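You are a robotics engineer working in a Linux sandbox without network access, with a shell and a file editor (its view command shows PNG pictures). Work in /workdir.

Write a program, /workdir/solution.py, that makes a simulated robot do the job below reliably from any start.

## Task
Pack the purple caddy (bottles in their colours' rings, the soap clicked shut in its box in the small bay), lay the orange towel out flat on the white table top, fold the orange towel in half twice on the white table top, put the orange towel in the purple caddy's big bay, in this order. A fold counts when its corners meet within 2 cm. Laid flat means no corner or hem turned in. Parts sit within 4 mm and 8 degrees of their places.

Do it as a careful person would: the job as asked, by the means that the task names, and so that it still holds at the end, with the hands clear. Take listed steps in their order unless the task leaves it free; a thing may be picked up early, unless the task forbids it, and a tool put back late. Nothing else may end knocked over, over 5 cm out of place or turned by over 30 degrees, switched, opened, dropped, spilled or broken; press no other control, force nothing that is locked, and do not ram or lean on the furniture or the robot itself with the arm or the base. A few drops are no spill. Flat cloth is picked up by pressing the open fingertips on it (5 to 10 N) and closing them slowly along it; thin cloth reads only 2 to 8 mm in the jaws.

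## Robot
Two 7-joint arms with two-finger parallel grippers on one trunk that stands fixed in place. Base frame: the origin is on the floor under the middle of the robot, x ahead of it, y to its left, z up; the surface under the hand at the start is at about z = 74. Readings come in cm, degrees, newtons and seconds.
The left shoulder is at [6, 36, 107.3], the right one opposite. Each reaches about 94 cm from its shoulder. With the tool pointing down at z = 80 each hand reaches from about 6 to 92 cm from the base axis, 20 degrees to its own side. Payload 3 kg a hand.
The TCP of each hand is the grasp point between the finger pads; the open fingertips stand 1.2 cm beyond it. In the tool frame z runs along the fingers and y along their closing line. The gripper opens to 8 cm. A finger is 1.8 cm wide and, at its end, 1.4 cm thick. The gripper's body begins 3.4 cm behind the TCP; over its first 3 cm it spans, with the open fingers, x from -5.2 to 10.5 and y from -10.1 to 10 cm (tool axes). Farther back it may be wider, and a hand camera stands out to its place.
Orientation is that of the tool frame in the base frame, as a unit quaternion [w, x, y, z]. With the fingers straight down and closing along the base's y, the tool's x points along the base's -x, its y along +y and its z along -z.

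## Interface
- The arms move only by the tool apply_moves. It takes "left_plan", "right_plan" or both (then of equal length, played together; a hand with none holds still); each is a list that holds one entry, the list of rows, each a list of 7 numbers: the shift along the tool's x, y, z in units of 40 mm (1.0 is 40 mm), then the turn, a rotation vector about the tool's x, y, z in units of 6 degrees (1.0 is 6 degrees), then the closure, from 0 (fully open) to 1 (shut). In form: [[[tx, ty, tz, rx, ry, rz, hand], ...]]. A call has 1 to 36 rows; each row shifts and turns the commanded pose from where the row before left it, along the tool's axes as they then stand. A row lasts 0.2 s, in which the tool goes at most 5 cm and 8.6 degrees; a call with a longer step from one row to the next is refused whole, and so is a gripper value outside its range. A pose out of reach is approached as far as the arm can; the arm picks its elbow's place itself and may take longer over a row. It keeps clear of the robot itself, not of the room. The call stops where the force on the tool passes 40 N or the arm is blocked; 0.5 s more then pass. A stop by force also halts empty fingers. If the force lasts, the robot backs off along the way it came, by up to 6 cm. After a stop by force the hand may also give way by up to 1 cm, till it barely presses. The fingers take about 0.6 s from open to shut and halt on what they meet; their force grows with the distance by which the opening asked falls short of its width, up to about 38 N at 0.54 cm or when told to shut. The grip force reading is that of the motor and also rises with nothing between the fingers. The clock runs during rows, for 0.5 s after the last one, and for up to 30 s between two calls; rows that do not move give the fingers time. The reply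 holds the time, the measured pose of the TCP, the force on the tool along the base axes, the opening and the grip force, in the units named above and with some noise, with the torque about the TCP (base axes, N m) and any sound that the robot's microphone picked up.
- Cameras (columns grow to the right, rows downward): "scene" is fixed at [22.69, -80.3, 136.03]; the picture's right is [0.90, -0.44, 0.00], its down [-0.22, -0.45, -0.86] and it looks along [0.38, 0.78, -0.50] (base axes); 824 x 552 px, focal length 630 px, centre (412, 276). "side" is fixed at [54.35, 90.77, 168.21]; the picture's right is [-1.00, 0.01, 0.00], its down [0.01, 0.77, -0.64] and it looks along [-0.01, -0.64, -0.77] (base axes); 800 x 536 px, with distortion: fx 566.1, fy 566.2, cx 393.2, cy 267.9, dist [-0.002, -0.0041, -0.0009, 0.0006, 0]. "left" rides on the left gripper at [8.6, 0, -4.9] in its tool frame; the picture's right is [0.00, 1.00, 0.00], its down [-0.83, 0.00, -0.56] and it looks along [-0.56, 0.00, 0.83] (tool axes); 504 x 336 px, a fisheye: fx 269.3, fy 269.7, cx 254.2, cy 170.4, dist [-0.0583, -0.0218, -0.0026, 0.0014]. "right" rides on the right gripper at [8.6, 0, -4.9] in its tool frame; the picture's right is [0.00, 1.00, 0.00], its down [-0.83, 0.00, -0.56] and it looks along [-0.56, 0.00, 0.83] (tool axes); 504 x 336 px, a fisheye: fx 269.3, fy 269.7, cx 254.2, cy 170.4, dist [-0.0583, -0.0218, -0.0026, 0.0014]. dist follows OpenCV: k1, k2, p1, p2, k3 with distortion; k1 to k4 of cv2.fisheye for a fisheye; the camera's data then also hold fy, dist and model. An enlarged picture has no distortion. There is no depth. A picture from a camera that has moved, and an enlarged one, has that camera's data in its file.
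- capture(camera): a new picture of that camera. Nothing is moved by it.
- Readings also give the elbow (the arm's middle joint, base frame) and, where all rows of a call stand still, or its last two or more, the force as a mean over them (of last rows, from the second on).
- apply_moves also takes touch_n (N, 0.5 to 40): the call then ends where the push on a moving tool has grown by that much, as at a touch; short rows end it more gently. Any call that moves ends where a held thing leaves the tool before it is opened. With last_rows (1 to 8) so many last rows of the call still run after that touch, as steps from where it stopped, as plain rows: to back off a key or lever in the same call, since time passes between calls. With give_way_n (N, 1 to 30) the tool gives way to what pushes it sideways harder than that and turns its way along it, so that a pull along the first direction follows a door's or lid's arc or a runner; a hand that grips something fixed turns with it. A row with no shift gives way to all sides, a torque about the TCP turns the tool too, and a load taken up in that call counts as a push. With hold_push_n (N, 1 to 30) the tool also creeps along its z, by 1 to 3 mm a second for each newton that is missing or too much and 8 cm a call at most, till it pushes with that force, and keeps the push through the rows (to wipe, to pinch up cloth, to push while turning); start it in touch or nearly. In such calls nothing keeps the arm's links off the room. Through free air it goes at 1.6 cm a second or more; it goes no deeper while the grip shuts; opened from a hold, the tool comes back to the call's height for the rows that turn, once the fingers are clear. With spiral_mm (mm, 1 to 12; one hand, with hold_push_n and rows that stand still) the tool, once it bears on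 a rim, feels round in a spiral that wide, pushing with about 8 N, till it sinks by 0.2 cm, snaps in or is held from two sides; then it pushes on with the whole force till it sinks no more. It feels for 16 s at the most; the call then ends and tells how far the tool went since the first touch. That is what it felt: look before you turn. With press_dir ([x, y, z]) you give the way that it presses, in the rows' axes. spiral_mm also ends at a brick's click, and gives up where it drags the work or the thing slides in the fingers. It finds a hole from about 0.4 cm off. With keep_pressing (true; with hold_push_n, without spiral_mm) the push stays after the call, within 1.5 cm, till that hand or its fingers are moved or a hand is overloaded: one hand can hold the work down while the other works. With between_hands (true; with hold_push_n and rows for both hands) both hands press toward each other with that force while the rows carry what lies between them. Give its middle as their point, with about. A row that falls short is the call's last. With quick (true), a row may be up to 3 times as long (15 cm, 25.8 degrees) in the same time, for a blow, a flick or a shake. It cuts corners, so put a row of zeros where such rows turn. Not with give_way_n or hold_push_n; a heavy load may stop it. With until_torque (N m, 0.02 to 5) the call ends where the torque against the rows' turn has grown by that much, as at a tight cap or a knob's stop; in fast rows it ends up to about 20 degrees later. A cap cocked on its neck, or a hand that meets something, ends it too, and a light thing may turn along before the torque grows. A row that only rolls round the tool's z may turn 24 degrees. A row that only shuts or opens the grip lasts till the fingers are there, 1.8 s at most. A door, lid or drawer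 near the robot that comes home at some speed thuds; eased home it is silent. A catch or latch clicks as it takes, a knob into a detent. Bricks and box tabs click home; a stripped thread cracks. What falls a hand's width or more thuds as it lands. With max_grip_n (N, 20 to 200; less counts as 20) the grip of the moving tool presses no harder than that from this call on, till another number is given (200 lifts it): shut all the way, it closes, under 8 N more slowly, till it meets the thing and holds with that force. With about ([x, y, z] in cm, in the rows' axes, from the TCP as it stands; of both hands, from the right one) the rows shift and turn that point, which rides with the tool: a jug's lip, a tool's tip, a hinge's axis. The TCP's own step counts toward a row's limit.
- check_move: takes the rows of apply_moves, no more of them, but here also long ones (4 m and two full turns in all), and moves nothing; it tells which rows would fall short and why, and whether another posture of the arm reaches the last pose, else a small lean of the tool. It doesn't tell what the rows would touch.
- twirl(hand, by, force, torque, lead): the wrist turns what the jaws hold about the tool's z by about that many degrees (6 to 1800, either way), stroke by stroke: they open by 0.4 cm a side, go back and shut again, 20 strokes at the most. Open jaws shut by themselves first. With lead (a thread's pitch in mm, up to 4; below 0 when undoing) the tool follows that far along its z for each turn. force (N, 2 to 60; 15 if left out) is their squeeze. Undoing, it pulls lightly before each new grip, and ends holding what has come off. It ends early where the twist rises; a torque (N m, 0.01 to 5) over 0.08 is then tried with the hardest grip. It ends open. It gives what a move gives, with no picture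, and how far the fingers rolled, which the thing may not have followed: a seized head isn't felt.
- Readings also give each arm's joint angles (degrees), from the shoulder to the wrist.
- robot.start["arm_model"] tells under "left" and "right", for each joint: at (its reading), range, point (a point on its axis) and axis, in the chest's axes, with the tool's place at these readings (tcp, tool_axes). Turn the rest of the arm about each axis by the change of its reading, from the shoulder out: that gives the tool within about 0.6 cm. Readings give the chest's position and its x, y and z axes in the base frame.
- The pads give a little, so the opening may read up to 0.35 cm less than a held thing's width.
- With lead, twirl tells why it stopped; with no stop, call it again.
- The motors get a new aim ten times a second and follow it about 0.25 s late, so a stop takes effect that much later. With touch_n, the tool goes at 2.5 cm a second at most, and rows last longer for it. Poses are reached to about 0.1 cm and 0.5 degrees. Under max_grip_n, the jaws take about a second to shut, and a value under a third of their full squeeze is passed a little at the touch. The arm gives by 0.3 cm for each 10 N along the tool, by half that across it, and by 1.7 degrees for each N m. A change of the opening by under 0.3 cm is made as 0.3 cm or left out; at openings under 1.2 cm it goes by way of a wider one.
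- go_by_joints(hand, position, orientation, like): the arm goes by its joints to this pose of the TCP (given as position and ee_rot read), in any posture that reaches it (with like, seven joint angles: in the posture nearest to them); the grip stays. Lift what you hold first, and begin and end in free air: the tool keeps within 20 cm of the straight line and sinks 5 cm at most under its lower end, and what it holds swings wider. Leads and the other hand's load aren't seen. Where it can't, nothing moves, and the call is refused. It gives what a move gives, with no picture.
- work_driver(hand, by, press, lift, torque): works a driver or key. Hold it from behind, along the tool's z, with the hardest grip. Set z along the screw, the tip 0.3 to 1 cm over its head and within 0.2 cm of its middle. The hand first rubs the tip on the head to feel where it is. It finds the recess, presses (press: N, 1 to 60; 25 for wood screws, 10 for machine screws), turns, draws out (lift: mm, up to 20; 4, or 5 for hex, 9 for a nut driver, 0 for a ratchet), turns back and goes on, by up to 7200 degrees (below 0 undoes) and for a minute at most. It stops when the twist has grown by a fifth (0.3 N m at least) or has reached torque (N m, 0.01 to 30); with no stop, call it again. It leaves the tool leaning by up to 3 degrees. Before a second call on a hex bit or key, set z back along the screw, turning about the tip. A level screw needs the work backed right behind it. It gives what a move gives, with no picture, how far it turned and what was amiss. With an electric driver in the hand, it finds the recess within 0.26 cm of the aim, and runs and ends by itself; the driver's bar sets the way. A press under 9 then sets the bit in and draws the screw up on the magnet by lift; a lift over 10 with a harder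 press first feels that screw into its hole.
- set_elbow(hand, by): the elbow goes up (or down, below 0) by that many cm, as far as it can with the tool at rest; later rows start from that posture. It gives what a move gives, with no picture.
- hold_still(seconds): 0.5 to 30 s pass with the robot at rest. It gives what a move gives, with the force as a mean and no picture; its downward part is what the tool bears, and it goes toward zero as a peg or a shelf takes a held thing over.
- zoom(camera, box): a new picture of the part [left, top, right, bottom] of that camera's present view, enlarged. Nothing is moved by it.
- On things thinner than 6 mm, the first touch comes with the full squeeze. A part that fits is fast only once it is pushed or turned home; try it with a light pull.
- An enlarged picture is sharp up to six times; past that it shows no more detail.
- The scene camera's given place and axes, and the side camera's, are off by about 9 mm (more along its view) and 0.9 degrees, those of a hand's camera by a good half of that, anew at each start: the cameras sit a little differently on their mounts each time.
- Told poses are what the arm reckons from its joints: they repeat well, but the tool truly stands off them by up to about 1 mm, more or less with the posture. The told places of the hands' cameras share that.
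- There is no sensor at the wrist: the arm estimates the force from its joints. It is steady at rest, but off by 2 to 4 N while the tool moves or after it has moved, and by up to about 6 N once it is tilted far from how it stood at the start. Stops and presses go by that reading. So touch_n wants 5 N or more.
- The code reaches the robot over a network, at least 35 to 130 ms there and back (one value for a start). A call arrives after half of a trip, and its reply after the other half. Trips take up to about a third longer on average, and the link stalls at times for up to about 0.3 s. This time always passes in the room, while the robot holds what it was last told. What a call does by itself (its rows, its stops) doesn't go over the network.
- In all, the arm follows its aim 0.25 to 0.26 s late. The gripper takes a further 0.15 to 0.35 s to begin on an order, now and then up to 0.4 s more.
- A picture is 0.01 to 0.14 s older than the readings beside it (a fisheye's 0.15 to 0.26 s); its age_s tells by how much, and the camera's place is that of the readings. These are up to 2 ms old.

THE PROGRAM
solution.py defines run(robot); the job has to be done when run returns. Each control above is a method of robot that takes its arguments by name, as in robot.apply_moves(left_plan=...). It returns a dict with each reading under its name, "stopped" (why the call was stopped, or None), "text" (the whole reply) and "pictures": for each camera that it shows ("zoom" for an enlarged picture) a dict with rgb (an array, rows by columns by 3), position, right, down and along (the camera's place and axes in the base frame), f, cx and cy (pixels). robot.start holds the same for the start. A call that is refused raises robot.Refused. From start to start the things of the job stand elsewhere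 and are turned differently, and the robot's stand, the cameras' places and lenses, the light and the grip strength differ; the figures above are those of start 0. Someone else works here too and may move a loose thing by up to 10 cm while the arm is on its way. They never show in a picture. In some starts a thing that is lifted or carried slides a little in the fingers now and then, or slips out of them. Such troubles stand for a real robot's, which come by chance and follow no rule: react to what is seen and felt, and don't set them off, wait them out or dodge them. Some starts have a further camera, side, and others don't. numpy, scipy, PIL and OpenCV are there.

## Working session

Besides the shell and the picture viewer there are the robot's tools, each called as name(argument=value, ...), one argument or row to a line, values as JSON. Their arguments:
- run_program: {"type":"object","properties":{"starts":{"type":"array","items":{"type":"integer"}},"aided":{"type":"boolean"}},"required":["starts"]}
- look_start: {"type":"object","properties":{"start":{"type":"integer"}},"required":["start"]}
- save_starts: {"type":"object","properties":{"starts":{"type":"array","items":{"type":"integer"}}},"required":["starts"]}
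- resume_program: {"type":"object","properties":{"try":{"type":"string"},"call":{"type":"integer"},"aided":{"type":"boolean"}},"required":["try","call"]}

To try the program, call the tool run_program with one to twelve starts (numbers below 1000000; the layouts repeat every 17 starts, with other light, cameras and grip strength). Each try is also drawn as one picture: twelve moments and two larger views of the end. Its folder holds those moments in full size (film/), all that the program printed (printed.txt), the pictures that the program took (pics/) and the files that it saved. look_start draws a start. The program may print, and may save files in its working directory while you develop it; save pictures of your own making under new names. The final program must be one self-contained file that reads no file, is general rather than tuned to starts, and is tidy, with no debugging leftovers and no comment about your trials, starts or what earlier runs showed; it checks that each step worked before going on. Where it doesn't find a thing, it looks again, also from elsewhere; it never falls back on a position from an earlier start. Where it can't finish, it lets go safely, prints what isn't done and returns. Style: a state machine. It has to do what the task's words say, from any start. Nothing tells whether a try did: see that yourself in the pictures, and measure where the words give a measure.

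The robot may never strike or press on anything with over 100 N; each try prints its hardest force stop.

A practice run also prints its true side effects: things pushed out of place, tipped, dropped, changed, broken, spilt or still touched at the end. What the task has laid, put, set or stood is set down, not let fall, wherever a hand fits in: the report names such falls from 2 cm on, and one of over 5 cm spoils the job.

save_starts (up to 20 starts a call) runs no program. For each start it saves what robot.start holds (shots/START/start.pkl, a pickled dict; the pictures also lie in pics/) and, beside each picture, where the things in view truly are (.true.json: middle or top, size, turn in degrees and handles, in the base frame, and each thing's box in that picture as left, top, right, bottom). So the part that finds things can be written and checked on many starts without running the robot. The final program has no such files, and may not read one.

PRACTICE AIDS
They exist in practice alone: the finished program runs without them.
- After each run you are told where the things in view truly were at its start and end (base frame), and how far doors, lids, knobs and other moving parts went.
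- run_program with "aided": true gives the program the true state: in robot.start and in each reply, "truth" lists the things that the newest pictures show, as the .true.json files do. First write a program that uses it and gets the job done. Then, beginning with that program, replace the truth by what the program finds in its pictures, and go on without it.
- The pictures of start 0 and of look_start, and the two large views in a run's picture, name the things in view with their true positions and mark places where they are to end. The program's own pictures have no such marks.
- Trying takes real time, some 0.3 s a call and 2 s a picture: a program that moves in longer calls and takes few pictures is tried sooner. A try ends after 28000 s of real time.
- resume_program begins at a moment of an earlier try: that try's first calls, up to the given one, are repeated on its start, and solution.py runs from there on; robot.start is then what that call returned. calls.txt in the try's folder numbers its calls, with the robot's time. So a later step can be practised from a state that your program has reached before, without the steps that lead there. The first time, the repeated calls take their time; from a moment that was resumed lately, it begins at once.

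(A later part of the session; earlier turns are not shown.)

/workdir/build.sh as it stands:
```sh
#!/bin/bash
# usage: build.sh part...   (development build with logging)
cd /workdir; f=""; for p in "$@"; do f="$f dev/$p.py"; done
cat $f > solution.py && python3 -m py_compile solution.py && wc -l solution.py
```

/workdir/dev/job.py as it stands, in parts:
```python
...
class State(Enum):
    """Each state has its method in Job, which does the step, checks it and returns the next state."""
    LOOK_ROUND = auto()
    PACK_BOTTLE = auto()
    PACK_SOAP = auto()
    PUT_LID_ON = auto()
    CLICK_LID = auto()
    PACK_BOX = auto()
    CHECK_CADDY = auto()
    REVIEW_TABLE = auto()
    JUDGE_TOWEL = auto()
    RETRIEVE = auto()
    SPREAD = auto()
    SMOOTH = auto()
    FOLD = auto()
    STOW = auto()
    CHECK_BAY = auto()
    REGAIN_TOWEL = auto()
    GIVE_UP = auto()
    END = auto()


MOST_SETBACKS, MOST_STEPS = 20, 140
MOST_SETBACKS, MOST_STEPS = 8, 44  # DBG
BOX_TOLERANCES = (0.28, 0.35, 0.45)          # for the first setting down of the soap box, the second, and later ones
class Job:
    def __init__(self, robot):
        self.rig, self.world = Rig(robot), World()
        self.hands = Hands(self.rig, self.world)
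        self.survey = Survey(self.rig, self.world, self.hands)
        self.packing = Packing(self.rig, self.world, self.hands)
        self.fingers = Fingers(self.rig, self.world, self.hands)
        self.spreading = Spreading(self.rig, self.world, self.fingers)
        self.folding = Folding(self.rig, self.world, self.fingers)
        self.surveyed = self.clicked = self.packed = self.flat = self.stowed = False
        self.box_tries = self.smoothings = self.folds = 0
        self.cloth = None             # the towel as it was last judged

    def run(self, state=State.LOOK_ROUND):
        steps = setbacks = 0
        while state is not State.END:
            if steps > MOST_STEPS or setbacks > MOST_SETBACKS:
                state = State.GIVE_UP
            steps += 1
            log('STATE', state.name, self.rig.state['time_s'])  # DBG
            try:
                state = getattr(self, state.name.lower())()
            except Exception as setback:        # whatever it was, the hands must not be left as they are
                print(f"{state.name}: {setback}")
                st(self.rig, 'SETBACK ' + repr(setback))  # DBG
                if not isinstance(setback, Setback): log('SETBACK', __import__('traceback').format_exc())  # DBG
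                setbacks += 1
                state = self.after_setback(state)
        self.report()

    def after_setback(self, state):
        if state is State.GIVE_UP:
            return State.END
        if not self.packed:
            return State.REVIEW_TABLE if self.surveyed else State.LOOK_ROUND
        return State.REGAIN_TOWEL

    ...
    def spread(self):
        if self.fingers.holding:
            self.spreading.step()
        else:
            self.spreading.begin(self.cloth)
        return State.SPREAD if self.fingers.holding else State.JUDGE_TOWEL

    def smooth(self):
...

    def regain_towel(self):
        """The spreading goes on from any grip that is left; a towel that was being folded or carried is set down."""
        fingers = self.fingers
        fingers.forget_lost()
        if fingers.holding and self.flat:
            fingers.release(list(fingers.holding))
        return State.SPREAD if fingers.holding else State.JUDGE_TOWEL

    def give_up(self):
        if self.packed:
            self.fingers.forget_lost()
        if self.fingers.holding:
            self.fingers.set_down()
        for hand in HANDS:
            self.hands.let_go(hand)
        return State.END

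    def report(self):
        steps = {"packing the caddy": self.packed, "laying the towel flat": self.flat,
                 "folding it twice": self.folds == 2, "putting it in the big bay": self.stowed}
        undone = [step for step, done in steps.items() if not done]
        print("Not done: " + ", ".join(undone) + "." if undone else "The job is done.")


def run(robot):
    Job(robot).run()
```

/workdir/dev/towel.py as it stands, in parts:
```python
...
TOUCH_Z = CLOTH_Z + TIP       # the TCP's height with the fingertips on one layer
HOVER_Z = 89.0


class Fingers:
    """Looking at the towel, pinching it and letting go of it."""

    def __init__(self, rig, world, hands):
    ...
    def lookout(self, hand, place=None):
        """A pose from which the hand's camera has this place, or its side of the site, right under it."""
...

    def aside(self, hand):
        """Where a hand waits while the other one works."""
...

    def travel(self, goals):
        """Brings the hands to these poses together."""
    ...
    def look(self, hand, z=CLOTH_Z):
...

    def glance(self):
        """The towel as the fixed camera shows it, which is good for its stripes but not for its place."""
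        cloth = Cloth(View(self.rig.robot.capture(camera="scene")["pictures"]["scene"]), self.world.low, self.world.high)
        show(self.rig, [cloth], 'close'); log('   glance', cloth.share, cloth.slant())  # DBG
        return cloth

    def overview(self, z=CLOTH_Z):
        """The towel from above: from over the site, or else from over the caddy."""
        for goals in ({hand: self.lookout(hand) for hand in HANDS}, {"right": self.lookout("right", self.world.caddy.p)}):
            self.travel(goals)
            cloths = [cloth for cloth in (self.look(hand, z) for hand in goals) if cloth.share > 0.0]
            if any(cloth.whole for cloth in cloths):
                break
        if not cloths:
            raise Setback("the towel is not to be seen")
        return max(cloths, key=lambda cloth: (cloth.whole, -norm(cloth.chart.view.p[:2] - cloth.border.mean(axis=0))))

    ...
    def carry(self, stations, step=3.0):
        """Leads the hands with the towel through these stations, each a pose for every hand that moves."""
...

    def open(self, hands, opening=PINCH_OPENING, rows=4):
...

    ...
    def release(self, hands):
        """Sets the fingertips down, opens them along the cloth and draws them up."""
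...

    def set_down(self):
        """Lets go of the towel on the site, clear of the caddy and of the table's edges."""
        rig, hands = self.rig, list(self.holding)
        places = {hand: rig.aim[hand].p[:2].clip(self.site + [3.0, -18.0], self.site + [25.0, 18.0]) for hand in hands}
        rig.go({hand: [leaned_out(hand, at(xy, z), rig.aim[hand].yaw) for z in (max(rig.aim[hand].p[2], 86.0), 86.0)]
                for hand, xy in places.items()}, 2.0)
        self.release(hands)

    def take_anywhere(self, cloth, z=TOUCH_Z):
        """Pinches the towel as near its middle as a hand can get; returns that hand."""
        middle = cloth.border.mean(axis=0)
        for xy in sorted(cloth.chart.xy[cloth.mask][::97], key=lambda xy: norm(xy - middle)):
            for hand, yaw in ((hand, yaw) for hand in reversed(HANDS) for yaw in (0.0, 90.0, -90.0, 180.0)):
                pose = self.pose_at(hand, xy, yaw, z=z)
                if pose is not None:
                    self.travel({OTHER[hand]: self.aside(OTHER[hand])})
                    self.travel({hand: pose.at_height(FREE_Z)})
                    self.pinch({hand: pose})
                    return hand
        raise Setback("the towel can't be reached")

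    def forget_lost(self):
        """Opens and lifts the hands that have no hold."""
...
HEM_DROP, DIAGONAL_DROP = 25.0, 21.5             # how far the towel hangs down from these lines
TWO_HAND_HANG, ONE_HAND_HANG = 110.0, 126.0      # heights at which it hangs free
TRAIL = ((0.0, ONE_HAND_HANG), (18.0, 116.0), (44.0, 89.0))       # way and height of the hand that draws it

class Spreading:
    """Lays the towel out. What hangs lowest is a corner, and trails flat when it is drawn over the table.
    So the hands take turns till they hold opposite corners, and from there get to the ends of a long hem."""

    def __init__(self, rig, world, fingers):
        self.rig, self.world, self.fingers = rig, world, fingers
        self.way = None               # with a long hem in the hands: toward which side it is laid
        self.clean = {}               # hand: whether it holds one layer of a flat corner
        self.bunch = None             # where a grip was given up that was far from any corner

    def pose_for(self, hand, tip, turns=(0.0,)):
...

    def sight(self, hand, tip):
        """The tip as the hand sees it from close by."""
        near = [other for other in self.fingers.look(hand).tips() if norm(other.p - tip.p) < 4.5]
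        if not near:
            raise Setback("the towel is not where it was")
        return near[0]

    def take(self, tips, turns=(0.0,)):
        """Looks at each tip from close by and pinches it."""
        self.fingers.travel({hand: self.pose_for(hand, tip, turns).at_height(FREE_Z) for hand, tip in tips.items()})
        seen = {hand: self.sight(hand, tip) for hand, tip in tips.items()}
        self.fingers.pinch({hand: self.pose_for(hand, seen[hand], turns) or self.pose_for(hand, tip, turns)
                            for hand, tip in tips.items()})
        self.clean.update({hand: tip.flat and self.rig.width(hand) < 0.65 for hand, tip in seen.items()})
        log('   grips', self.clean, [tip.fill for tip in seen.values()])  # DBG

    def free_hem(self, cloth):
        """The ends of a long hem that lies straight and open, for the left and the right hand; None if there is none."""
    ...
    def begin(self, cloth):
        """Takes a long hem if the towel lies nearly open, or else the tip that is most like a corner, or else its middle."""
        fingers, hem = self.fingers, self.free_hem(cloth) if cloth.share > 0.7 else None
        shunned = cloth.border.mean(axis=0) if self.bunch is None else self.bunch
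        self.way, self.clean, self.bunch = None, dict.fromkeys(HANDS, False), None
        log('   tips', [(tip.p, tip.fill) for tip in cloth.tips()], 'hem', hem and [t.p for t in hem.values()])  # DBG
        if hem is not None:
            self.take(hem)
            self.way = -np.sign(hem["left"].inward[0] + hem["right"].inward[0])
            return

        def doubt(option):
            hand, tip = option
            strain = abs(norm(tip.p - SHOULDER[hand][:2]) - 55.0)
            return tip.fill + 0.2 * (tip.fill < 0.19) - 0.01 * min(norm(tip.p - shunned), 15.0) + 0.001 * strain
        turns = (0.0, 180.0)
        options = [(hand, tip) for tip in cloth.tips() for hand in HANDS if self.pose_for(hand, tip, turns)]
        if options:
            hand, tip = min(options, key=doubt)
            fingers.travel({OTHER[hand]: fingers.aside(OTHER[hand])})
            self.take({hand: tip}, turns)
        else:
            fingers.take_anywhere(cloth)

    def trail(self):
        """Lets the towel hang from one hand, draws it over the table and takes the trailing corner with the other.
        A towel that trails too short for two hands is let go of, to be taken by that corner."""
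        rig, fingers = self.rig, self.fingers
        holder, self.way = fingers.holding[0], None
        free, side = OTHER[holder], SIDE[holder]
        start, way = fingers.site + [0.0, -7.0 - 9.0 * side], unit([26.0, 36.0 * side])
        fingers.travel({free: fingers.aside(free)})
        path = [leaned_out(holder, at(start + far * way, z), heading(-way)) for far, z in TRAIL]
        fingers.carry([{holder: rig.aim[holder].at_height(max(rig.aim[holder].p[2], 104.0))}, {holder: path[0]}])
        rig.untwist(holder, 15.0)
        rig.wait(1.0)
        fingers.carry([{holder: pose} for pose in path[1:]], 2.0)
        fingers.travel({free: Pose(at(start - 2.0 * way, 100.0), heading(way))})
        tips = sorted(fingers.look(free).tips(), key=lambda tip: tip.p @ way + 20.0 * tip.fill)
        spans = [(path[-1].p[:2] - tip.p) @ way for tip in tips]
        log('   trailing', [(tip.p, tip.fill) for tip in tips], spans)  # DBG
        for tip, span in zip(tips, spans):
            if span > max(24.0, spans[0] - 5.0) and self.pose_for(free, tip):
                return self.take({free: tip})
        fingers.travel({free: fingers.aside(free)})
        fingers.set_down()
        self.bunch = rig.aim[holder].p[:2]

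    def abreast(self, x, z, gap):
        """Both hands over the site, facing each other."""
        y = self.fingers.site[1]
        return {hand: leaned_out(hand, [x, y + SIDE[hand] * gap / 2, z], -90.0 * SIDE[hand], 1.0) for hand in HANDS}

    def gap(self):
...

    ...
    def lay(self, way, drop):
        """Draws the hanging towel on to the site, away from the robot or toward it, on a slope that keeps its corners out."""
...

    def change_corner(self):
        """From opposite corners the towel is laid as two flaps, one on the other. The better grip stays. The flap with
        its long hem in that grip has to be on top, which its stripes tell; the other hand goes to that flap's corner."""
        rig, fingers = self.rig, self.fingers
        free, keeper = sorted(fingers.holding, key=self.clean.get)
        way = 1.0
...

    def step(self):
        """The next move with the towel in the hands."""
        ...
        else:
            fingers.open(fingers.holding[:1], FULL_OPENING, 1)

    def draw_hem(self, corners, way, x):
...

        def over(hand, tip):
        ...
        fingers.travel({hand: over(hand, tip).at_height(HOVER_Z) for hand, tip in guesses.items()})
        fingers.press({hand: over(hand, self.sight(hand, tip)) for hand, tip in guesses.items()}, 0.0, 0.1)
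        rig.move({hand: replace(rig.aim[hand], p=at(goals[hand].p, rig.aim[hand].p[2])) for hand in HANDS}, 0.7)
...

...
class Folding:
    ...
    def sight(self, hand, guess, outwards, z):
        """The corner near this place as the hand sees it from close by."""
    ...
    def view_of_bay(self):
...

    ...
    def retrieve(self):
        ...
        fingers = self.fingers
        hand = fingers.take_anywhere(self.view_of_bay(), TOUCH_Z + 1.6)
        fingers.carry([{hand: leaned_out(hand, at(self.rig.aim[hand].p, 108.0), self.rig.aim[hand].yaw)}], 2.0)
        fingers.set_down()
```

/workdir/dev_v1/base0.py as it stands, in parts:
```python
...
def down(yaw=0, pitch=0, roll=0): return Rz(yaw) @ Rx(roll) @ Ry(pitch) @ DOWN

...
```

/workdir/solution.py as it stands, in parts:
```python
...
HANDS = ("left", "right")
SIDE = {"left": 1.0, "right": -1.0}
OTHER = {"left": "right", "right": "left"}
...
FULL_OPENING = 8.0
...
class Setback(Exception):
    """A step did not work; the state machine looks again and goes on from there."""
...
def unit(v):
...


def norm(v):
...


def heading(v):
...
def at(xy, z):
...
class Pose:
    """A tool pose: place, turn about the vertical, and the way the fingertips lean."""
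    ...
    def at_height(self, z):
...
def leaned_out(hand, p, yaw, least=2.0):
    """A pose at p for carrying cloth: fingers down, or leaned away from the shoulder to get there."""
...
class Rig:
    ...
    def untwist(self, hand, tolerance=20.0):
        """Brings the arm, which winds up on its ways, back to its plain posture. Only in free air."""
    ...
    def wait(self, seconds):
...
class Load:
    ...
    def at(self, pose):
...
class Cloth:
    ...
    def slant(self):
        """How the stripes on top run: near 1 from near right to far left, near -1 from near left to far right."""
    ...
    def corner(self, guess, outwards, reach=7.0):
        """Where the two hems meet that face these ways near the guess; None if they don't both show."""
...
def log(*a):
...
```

View /tmp/m.png

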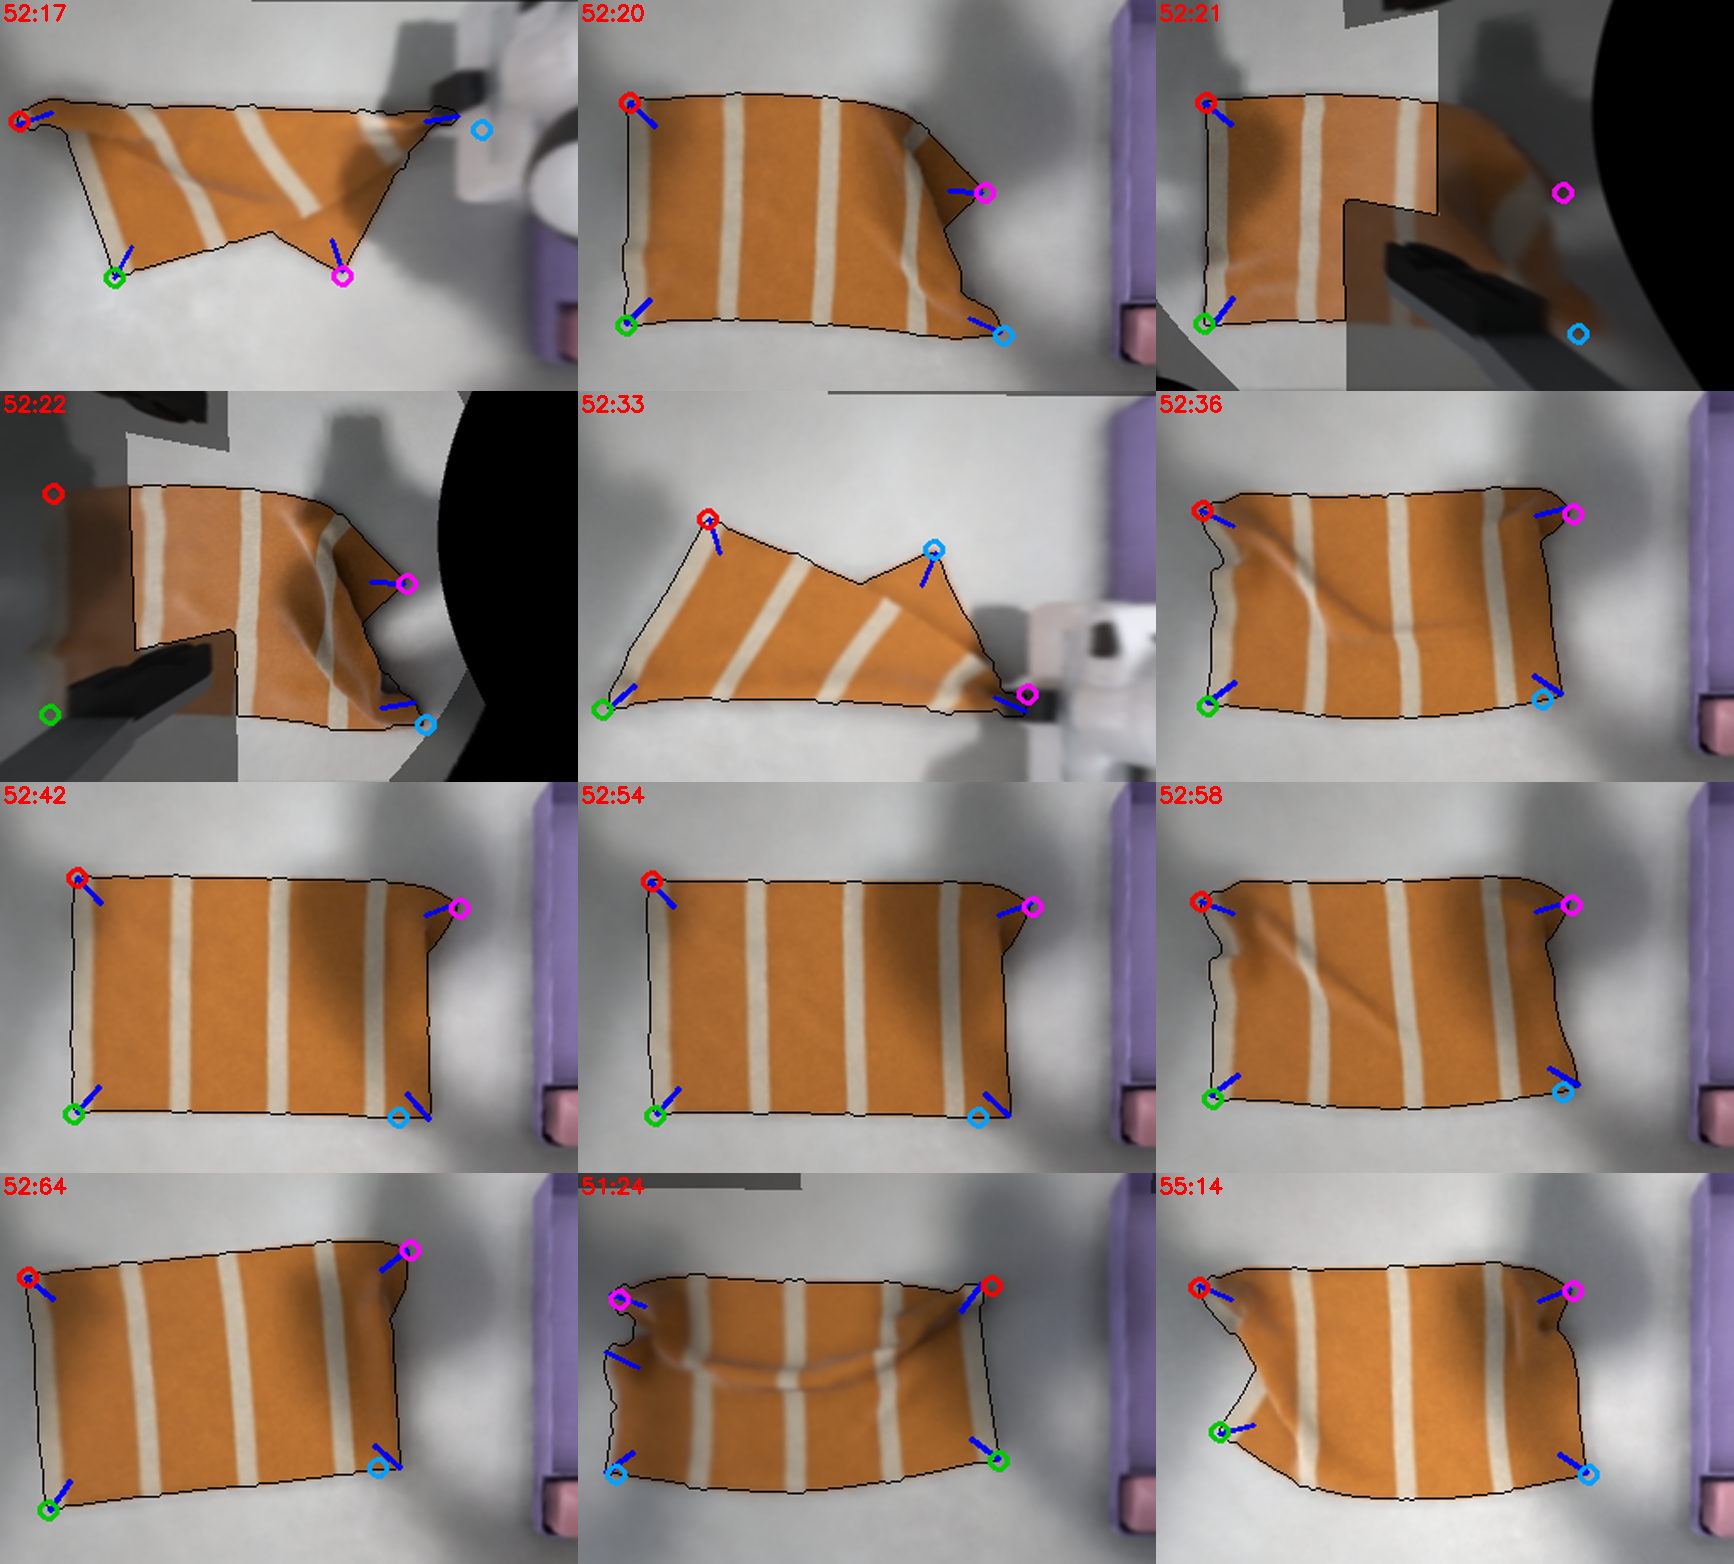

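```bash
cd /workdir; cat dev/hands.py | sed -n 1,173p
```

```text
# --------------------------------------------------------------- the hands

GATE = {h: Pose(np.array([30.0, 48.0 * SIDE[h], 110.0]), 10.0 * SIDE[h]) for h in HANDS}
PARK = {h: Pose(np.array([18.0, 70.0 * SIDE[h], 110.0]), 30.0 * SIDE[h]) for h in HANDS}
FREE_Z = 93.0                 # an empty hand passes over everything at this height


class Hands:
    """Moves over the table, and taking and setting down rigid things."""

    def __init__(self, rig, world):
        self.rig, self.world = rig, world
        self.loads = {}               # hand: the thing that it holds

    def over_table(self, pose):
        """The nearest pose in which the hand can turn without passing the table's left edge."""
        return replace(pose, p=np.minimum(pose.p, [np.inf, self.world.high[1] - 9.0, np.inf]))

    def route(self, hand, goal):
        """Up, round and down to the goal."""
        start = self.rig.aim[hand]
        across = arc(hand, self.over_table(start), self.over_table(goal), 8)
        return [pose.at_height(max(pose.p[2], FREE_Z)) for pose in [start] + across + [goal]] + [goal]

    def travel(self, hand, goal):
        rig = self.rig
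        if self.parked(hand):
            rig.go({hand: GATE[hand]})
        if abs(rig.arms[hand].posture(rig.aim[hand]) - rig.joints(hand)).max() > 60.0:
            rig.go({hand: self.route(hand, self.home(hand))})
            rig.untwist(hand)
        rig.go({hand: self.route(hand, goal)})

    def home(self, hand):
        """A pose high over the table's near side in which the arm is at ease."""
        y = np.clip(self.rig.aim[hand].p[1], *sorted((SIDE[hand] * 5.0, SIDE[hand] * 45.0)))
        return Pose(np.array([45.0, min(y, self.world.high[1] - 18.0), 106.0]))

    def parked(self, hand):
        return norm(self.rig.aim[hand].p - PARK[hand].p) < 10.0

    def park(self, hand):
        if not self.parked(hand):
            self.travel(hand, GATE[hand])
            self.rig.go({hand: PARK[hand]})

    def take_turn(self, hand):
        self.park(OTHER[hand])

    def take(self, name, plan_for):
        """Grips the thing, following it if it has been moved; returns the transfer that it was taken for."""
        rig, world = self.rig, self.world
        for _ in range(5):
            thing = world.loose[name]
            plan = plan_for(thing)
            hand, load = plan.hand, Load.of(thing, plan.take)
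            log('take', name, hand, 'score', plan.score, plan.take.p, plan.take.yaw, plan.take.lean, '->', plan.put.p, plan.put.yaw, plan.put.lean)  # DBG
            self.take_turn(hand)
            rig.opening[hand] = FULL_OPENING
            self.travel(hand, plan.take.at_height(max(thing.hull[:, 2].max() + 6.5, 86.0)))
            found = world.follow(rig.look(hand), name, 12.0)
            report(rig, found, 'before the grip')  # DBG
            if found is None:
                raise Setback(f"the {name} is not where it was")
            in_place = norm(found.centre - thing.centre) < 1.0 and (thing.round or abs(wrap(found.yaw - thing.yaw, 180.0)) < 10.0)
            if in_place and self.grasp(hand, found, load.pose_for(found, plan.take)):
                self.loads[hand] = load
                del world.loose[name]
                return plan
            self.let_go(hand)
        raise Setback(f"the {name} does not let itself be taken")

    def grasp(self, hand, thing, pose):
        """Feels the open fingers down round the thing and shuts them; tells whether they hold it."""
        rig, width = self.rig, grip_width(thing, pose)
        rig.opening[hand] = width + PLAY_TO_TAKE
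        rig.go({hand: pose.at_height(thing.hull[:, 2].max() + TIP + 1.0)})
        if rig.move({hand: pose}, 0.5, touch_n=8.0):
            st(rig, 'MISS met something', [hand])  # DBG
            return False
        rig.settle(hand, pose)
        rig.grip({hand: 0.0})
        st(rig, 'gripped' if abs(rig.width(hand) - width) < 0.4 else 'MISS', [hand])  # DBG
        return abs(rig.width(hand) - width) < 0.4

    def check_grip(self, hand, width, name):
        if abs(self.rig.width(hand) - width) > 0.4:
            raise Setback(f"the jaws read {self.rig.width(hand):.1f} cm, not {width:.1f}, round the {name}")

    def carry(self, hand, goal, margin=1.8):
        """Lifts the load clear of all that is on its way and brings it to hover over the goal."""
        rig, load, width = self.rig, self.loads[hand], self.rig.width(hand)
        start, goal = rig.aim[hand], unwound(hand, goal)
        spin = goal.yaw - start.yaw
        ends = [self.over_table(pose) if abs(spin) > 15.0 else pose for pose in (start, goal)]
        way = self.world.low_way(hand, load.thing, ends[0].p[:2], ends[1].p[:2])
        shares = np.linspace(0.0, 1.0, max(len(way), 2 + int(abs(spin) / 7.0)))
        way = np.array([np.interp(shares, np.linspace(0.0, 1.0, len(way)), column) for column in way.T]).T
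        poses = [start] + [replace(start.spun(s * spin), p=at(xy, start.p[2])) for s, xy in zip(shares, way)] + [goal]
        poses = [start] + [a.toward(b, s) for a, b in zip(poses, poses[1:])
                           for s in np.linspace(0.0, 1.0, 2 + int(norm(b.p[:2] - a.p[:2]) / 3.0 + norm(b.lean - a.lean) / 8.0))[1:]]
        obstacles = self.world.obstacles()
        clouds = [np.vstack([hand_points(pose, width), load.at(pose).hull]) for pose in poses]
        height = margin + max(pose.p[2] + (obstacles.ground(cloud, 1.5) - cloud[:, 2]).max() for pose, cloud in zip(poses, clouds))
        log('   carry', len(poses), 'height', height - start.p[2])  # DBG
        rig.go({hand: [pose.at_height(height) for pose in poses]}, 2.5)
        self.check_grip(hand, width, load.thing.name)

    def lower(self, hand, pose, force=8.0, margin=1.8):
        """Carries the load over its place and feels it down; returns by how much it stayed too high."""
        rig, width = self.rig, self.rig.width(hand)
        self.carry(hand, pose, margin)
        rig.settle(hand, pose.at_height(rig.aim[hand].p[2]))
        for _ in range(3):
            rig.move({hand: rig.aim[hand].at_height(pose.p[2] - 0.4)}, 0.3, touch_n=force)
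            st(rig, 'lowered', [hand])  # DBG
            if rig.pose(hand).p[2] - pose.p[2] < 0.9:
                break
        self.check_grip(hand, width, self.loads[hand].thing.name)
        return rig.pose(hand).p[2] - pose.p[2]

    def release(self, hand):
        """Opens the fingers and draws them up; returns the thing where it was left."""
        rig = self.rig
        thing = self.loads.pop(hand).at(rig.pose(hand))
        rig.grip({hand: max(grip_width(thing, rig.pose(hand)), rig.width(hand)) + PLAY_TO_LEAVE})
        rig.go({hand: rig.aim[hand].at_height(max(thing.hull[:, 2].max() + 6.5, 86.0))}, 3.0)
        rig.opening[hand] = FULL_OPENING
        return thing

    def let_go(self, hand):
        """Sets down what the hand may still hold, on a free spot, and leaves the hand open and clear."""
        rig, world = self.rig, self.world
        if hand in self.loads:
            load = self.loads[hand]
            thing = load.at(rig.aim[hand])
            if rig.width(hand) > 1.5:
                spot = world.free_spots(thing, thing.centre)[0]
                pose = load.pose_for(thing.on_table(), rig.aim[hand]) if thing.R[2, 2] > 0.8 else rig.aim[hand]
                pose = pose.moved(at(spot - thing.centre, TABLE_Z - load.at(pose).hull[:, 2].min()))
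                self.lower(hand, pose, 6.0, 3.0)
            world.loose[thing.name] = self.release(hand)
        elif rig.aim[hand].p[2] < FREE_Z:
            rig.grip({hand: rig.width(hand) + 1.0})
            rig.go({hand: rig.aim[hand].at_height(FREE_Z)}, 3.0)
        rig.opening[hand] = FULL_OPENING

    def poke(self, thing):
        """Brings a hand over the thing; returns it and its pose with the fingertips on the thing's top."""
        obstacles, top = self.world.obstacles(thing.name), at(thing.centre, thing.hull[:, 2].max() + TIP)

        def ease(option):
            hand, pose = option
            room = min(reach_margin(hand, pose.raised(6.0)), obstacles.clearance(hand_points(pose, 1.0)), 1.5)
            return room - 0.5 * self.parked(hand) - 0.001 * abs(wrap(pose.yaw - self.rig.aim[hand].yaw))
        hand, pose = max(((hand, leaned_out(hand, top, thing.yaw + spin)) for hand in HANDS
                          for spin in np.arange(0.0, 360.0, 45.0)), key=lambda option: ease(option) - 0.1 * norm(option[1].lean))
        self.take_turn(hand)
        if norm(self.rig.aim[hand].p - pose.p) > 8.0 or abs(wrap(pose.yaw - self.rig.aim[hand].yaw)) > 10.0:
            self.travel(hand, pose.raised(6.0))
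        return hand, pose

    def drag(self, thing):
        """Draws a thing that is hemmed in toward free room, with the fingertips pressed on its top."""
        rig = self.rig
        pull = 5.0 * unit(at(self.world.free_spots(thing, (thing.centre + HANDY) / 2)[0] - thing.centre, 0.0))
        hand, pose = self.poke(thing)
        rig.opening[hand] = 1.0
        rig.go({hand: [pose.raised(5.0), pose.raised(2.0)]}, 1.0)
        if rig.move({hand: pose.raised(-2.0)}, 0.3, touch_n=6.0):
            rig.move({hand: [rig.aim[hand].raised(-0.1), rig.aim[hand].moved(pull - 0.1 * UP)]}, 0.4, touch_n=15.0)
```

```bash
cd /workdir; cp -r dev dev_v2; python3 - <<'E'
p='dev/towel.py'; s=open(p).read()
def cut(s,a,b,new):
    i=s.index(a); j=s.index(b,i); return s[:i]+new+s[j:]
s=cut(s,'    def glance(self):','    def overview(self','')
s=s.replace('''HOVER_Z = 89.0

''','''HOVER_Z = 89.0
TWO_HAND_HANG, ONE_HAND_HANG = 110.0, 126.0      # heights at which the towel hangs free
TRAILING = ((0.0, ONE_HAND_HANG), (18.0, 116.0), (44.0, 89.0))          # way and height of a hand that draws it along
SETTING_DOWN = ((0.0, ONE_HAND_HANG), (0.0, 108.0), (29.0, 81.0))

''',1)
s=cut(s,'    def set_down(self):','    def take_anywhere','''    def draw(self, stations):
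        """Lets the towel hang from the one hand that holds it and draws it across the site; returns where from and which way."""
        rig, hand = self.rig, self.holding[0]
        start, way = self.site + [0.0, -7.0 - 9.0 * SIDE[hand]], unit([26.0, 36.0 * SIDE[hand]])
        path = [leaned_out(hand, at(start + far * way, z), heading(-way)) for far, z in stations]
        self.travel({OTHER[hand]: self.aside(OTHER[hand])})
        self.carry([{hand: rig.aim[hand].at_height(max(rig.aim[hand].p[2], 104.0))}, {hand: path[0]}])
        rig.untwist(hand, 15.0)
        rig.wait(1.0)
        self.carry([{hand: pose} for pose in path[1:]], 2.0)
        return start, way

    def drop_older_grip(self):
        self.open(self.holding[:1], FULL_OPENING, 1)

    def set_down(self):
        """Draws the towel out on the site and lets go of it; returns where that was."""
        if len(self.holding) > 1:
            self.drop_older_grip()
        hand = self.holding[0]
        self.draw(SETTING_DOWN)
        self.release([hand])
        return self.rig.aim[hand].p[:2]

''')
s=cut(s,'TWO_HAND_HANG, ONE_HAND_HANG = 110.0, 126.0      # heights at which it hangs free','\n\nclass Spreading','LEAST_SPAN = 28.0             # the hands need so much room between them\n')
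s=s.replace('''        self.bunch = None             # where a grip was given up that was far from any corner
''','''        self.bunch = None             # where a grip was given up that led nowhere
        self.by_hem = False           # whether the last spreading began with a hem
''')
s=cut(s,'    def sight(self, hand, tip):','    def take(self, tips','''    def sight(self, hand, tip, reach=4.5):
        """The tip as the hand sees it from close by."""
        cloth = self.fingers.look(hand)
        near = [other for other in cloth.tips() if norm(other.p - tip.p) < reach]
        if not near and cloth.gap(tip.p) > 2.5:
            raise Setback("the towel is not where it was")
        return min(near, key=lambda other: norm(other.p - tip.p) + 30.0 * other.fill, default=tip)

''')
s=s.replace('''        fingers, hem = self.fingers, self.free_hem(cloth) if cloth.share > 0.7 else None
''','''        fingers, hem = self.fingers, self.free_hem(cloth) if cloth.share > 0.7 and not self.by_hem else None
''')
s=s.replace('''        self.way, self.clean, self.bunch = None, dict.fromkeys(HANDS, False), None
''','''        self.way, self.clean, self.bunch, self.by_hem = None, dict.fromkeys(HANDS, False), None, hem is not None
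''')
s=cut(s,'    def trail(self):','    def abreast(','''    def abandon(self):
        """Sets the towel down, to be taken by another tip."""
        self.bunch = self.fingers.set_down()

    def trail(self):
        """Draws the towel over the table with one hand and takes the trailing corner with the other."""
        fingers, holder, self.way = self.fingers, self.fingers.holding[0], None
        free, (start, way) = OTHER[holder], fingers.draw(TRAILING)
        fingers.travel({free: Pose(at(start - 2.0 * way, 100.0), heading(way))})
        tips = sorted(fingers.look(free).tips(), key=lambda tip: tip.p @ way + 20.0 * tip.fill)
        spans = [(self.rig.aim[holder].p[:2] - tip.p) @ way for tip in tips]
        log('   trailing', [(tip.p, tip.fill) for tip in tips], spans)  # DBG
        for tip, span in zip(tips, spans):
            if span > max(LEAST_SPAN, spans[0] - 5.0) and self.pose_for(free, tip):
                return self.take({free: tip})
        self.abandon()

''')
s=cut(s,'    def change_corner(self):','    def step(self):','''    def lay_flaps(self, way, free):
        """Lays the towel from opposite corners and lets go with one hand; returns what that hand sees of it."""
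        self.lay(way, DIAGONAL_DROP)
        self.fingers.release([free])
        self.fingers.travel({free: self.fingers.lookout(free)})
        cloth = self.fingers.look(free)
        log('   flaps', OTHER[free], way, cloth.slant(), [(tip.p, tip.fill, norm(tip.p - self.rig.aim[OTHER[free]].p[:2])) for tip in cloth.tips()])  # DBG
        return cloth, [tip for tip in cloth.tips() if self.pose_for(free, tip)]

    def change_corner(self):
        """From opposite corners the towel is laid as two flaps, one on the other. The better grip stays. The flap with
        its long hem in that grip has to be on top, which its stripes tell; the other hand goes to that flap's corner."""
        rig, way = self.rig, 1.0
        free, keeper = sorted(self.fingers.holding, key=self.clean.get)
        cloth, tips = self.lay_flaps(way, free)
        if tips and cloth.slant() * SIDE[keeper] > 0.0:
            self.take({free: max(tips, key=lambda tip: SIDE[free] * tip.p[1])})
            way = -1.0
            cloth, tips = self.lay_flaps(way, free)
        kept = rig.aim[keeper].p[:2]
        tips = [tip for tip in tips if way * (kept - tip.p)[0] > 10.0 and 31.0 < norm(tip.p - kept) < 46.0 and tip.fill < 0.37]
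        if tips and cloth.slant() * SIDE[keeper] * way < 0.0:
            self.take({free: tips[0]})
            self.way = -way

''')
s=s.replace("            fingers.open(fingers.holding[:1], FULL_OPENING, 1)\n","            fingers.drop_older_grip()\n")
s=s.replace("over(hand, self.sight(hand, tip)) for","over(hand, self.sight(hand, tip, 11.0)) for")
s=cut(s,"        fingers = self.fingers\n        hand = fingers.take_anywhere(self.view_of_bay()","        fingers.set_down()","        self.fingers.take_anywhere(self.view_of_bay(), TOUCH_Z + 1.6)\n")
s=s.replace("TOUCH_Z + 1.6)\n        fingers.set_down()","TOUCH_Z + 1.6)\n        self.fingers.set_down()")
open(p,'w').write(s)

p='dev/job.py'; s=open(p).read()
s=s.replace("    GIVE_UP = auto()\n","    GIVE_UP = auto()\n    LET_GO = auto()\n")
s=s.replace("8, 44  # DBG","12, 60  # DBG")
s=s.replace("self.box_tries = self.smoothings = self.folds = 0","self.box_tries = self.smoothings = self.folds = self.misses = 0")
s=s.replace("            if steps > MOST_STEPS or setbacks > MOST_SETBACKS:","            if (steps > MOST_STEPS or setbacks > MOST_SETBACKS) and state is not State.LET_GO:")
s=s.replace('''        if state is State.GIVE_UP:
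            return State.END
''','''        if state in (State.GIVE_UP, State.LET_GO):
            return State.LET_GO if state is State.GIVE_UP else State.END
''')
s=s.replace('''            self.spreading.begin(self.cloth)
''','''            self.spreading.begin(self.cloth)
        self.misses = 0
''')
s=cut(s,'    def regain_towel(self):','    def report(self):','''    def regain_towel(self):
        """The spreading gets a second go with any grip that is left; a towel that was being folded or carried is set down."""
        fingers = self.fingers
        self.misses += 1
        fingers.forget_lost()
        if fingers.holding and self.flat:
            fingers.release(list(fingers.holding))
        elif fingers.holding and self.misses > 1:
            self.spreading.abandon()
        return State.SPREAD if fingers.holding else State.JUDGE_TOWEL

    def give_up(self):
        if self.packed:
            self.fingers.forget_lost()
        if self.fingers.holding:
            self.fingers.set_down()
        for hand in HANDS:
            self.hands.let_go(hand)
        return State.END

    def let_go(self):
        """What could not be brought to a better place is set down where the hands are."""
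        full = self.fingers.holding + list(self.hands.loads)
        if full:
            self.fingers.release(full)
        return State.END

''')
open(p,'w').write(s)
E
./build.sh core view things plan world hands survey packing cloth towel dbg job; tail -8 dev/towel.py; grep -n "glance\|TRAIL\b" solution.py
```

```text
2377 solution.py
        true_corners(self.rig, 'stowed')  # DBG
        if (abs(ends) > BIG_BAY_SIZE / 2 + 0.5).any() or (size < PACKET_SIZES[0]).any() or (size > PACKET_SIZES[1]).any():
            raise Setback("the towel does not lie folded in the big bay")

    def retrieve(self):
        """Takes the towel out of the caddy, or off it, and sets it down on the site."""
        self.fingers.take_anywhere(self.view_of_bay(), TOUCH_Z + 1.6)
        self.fingers.set_down()
```

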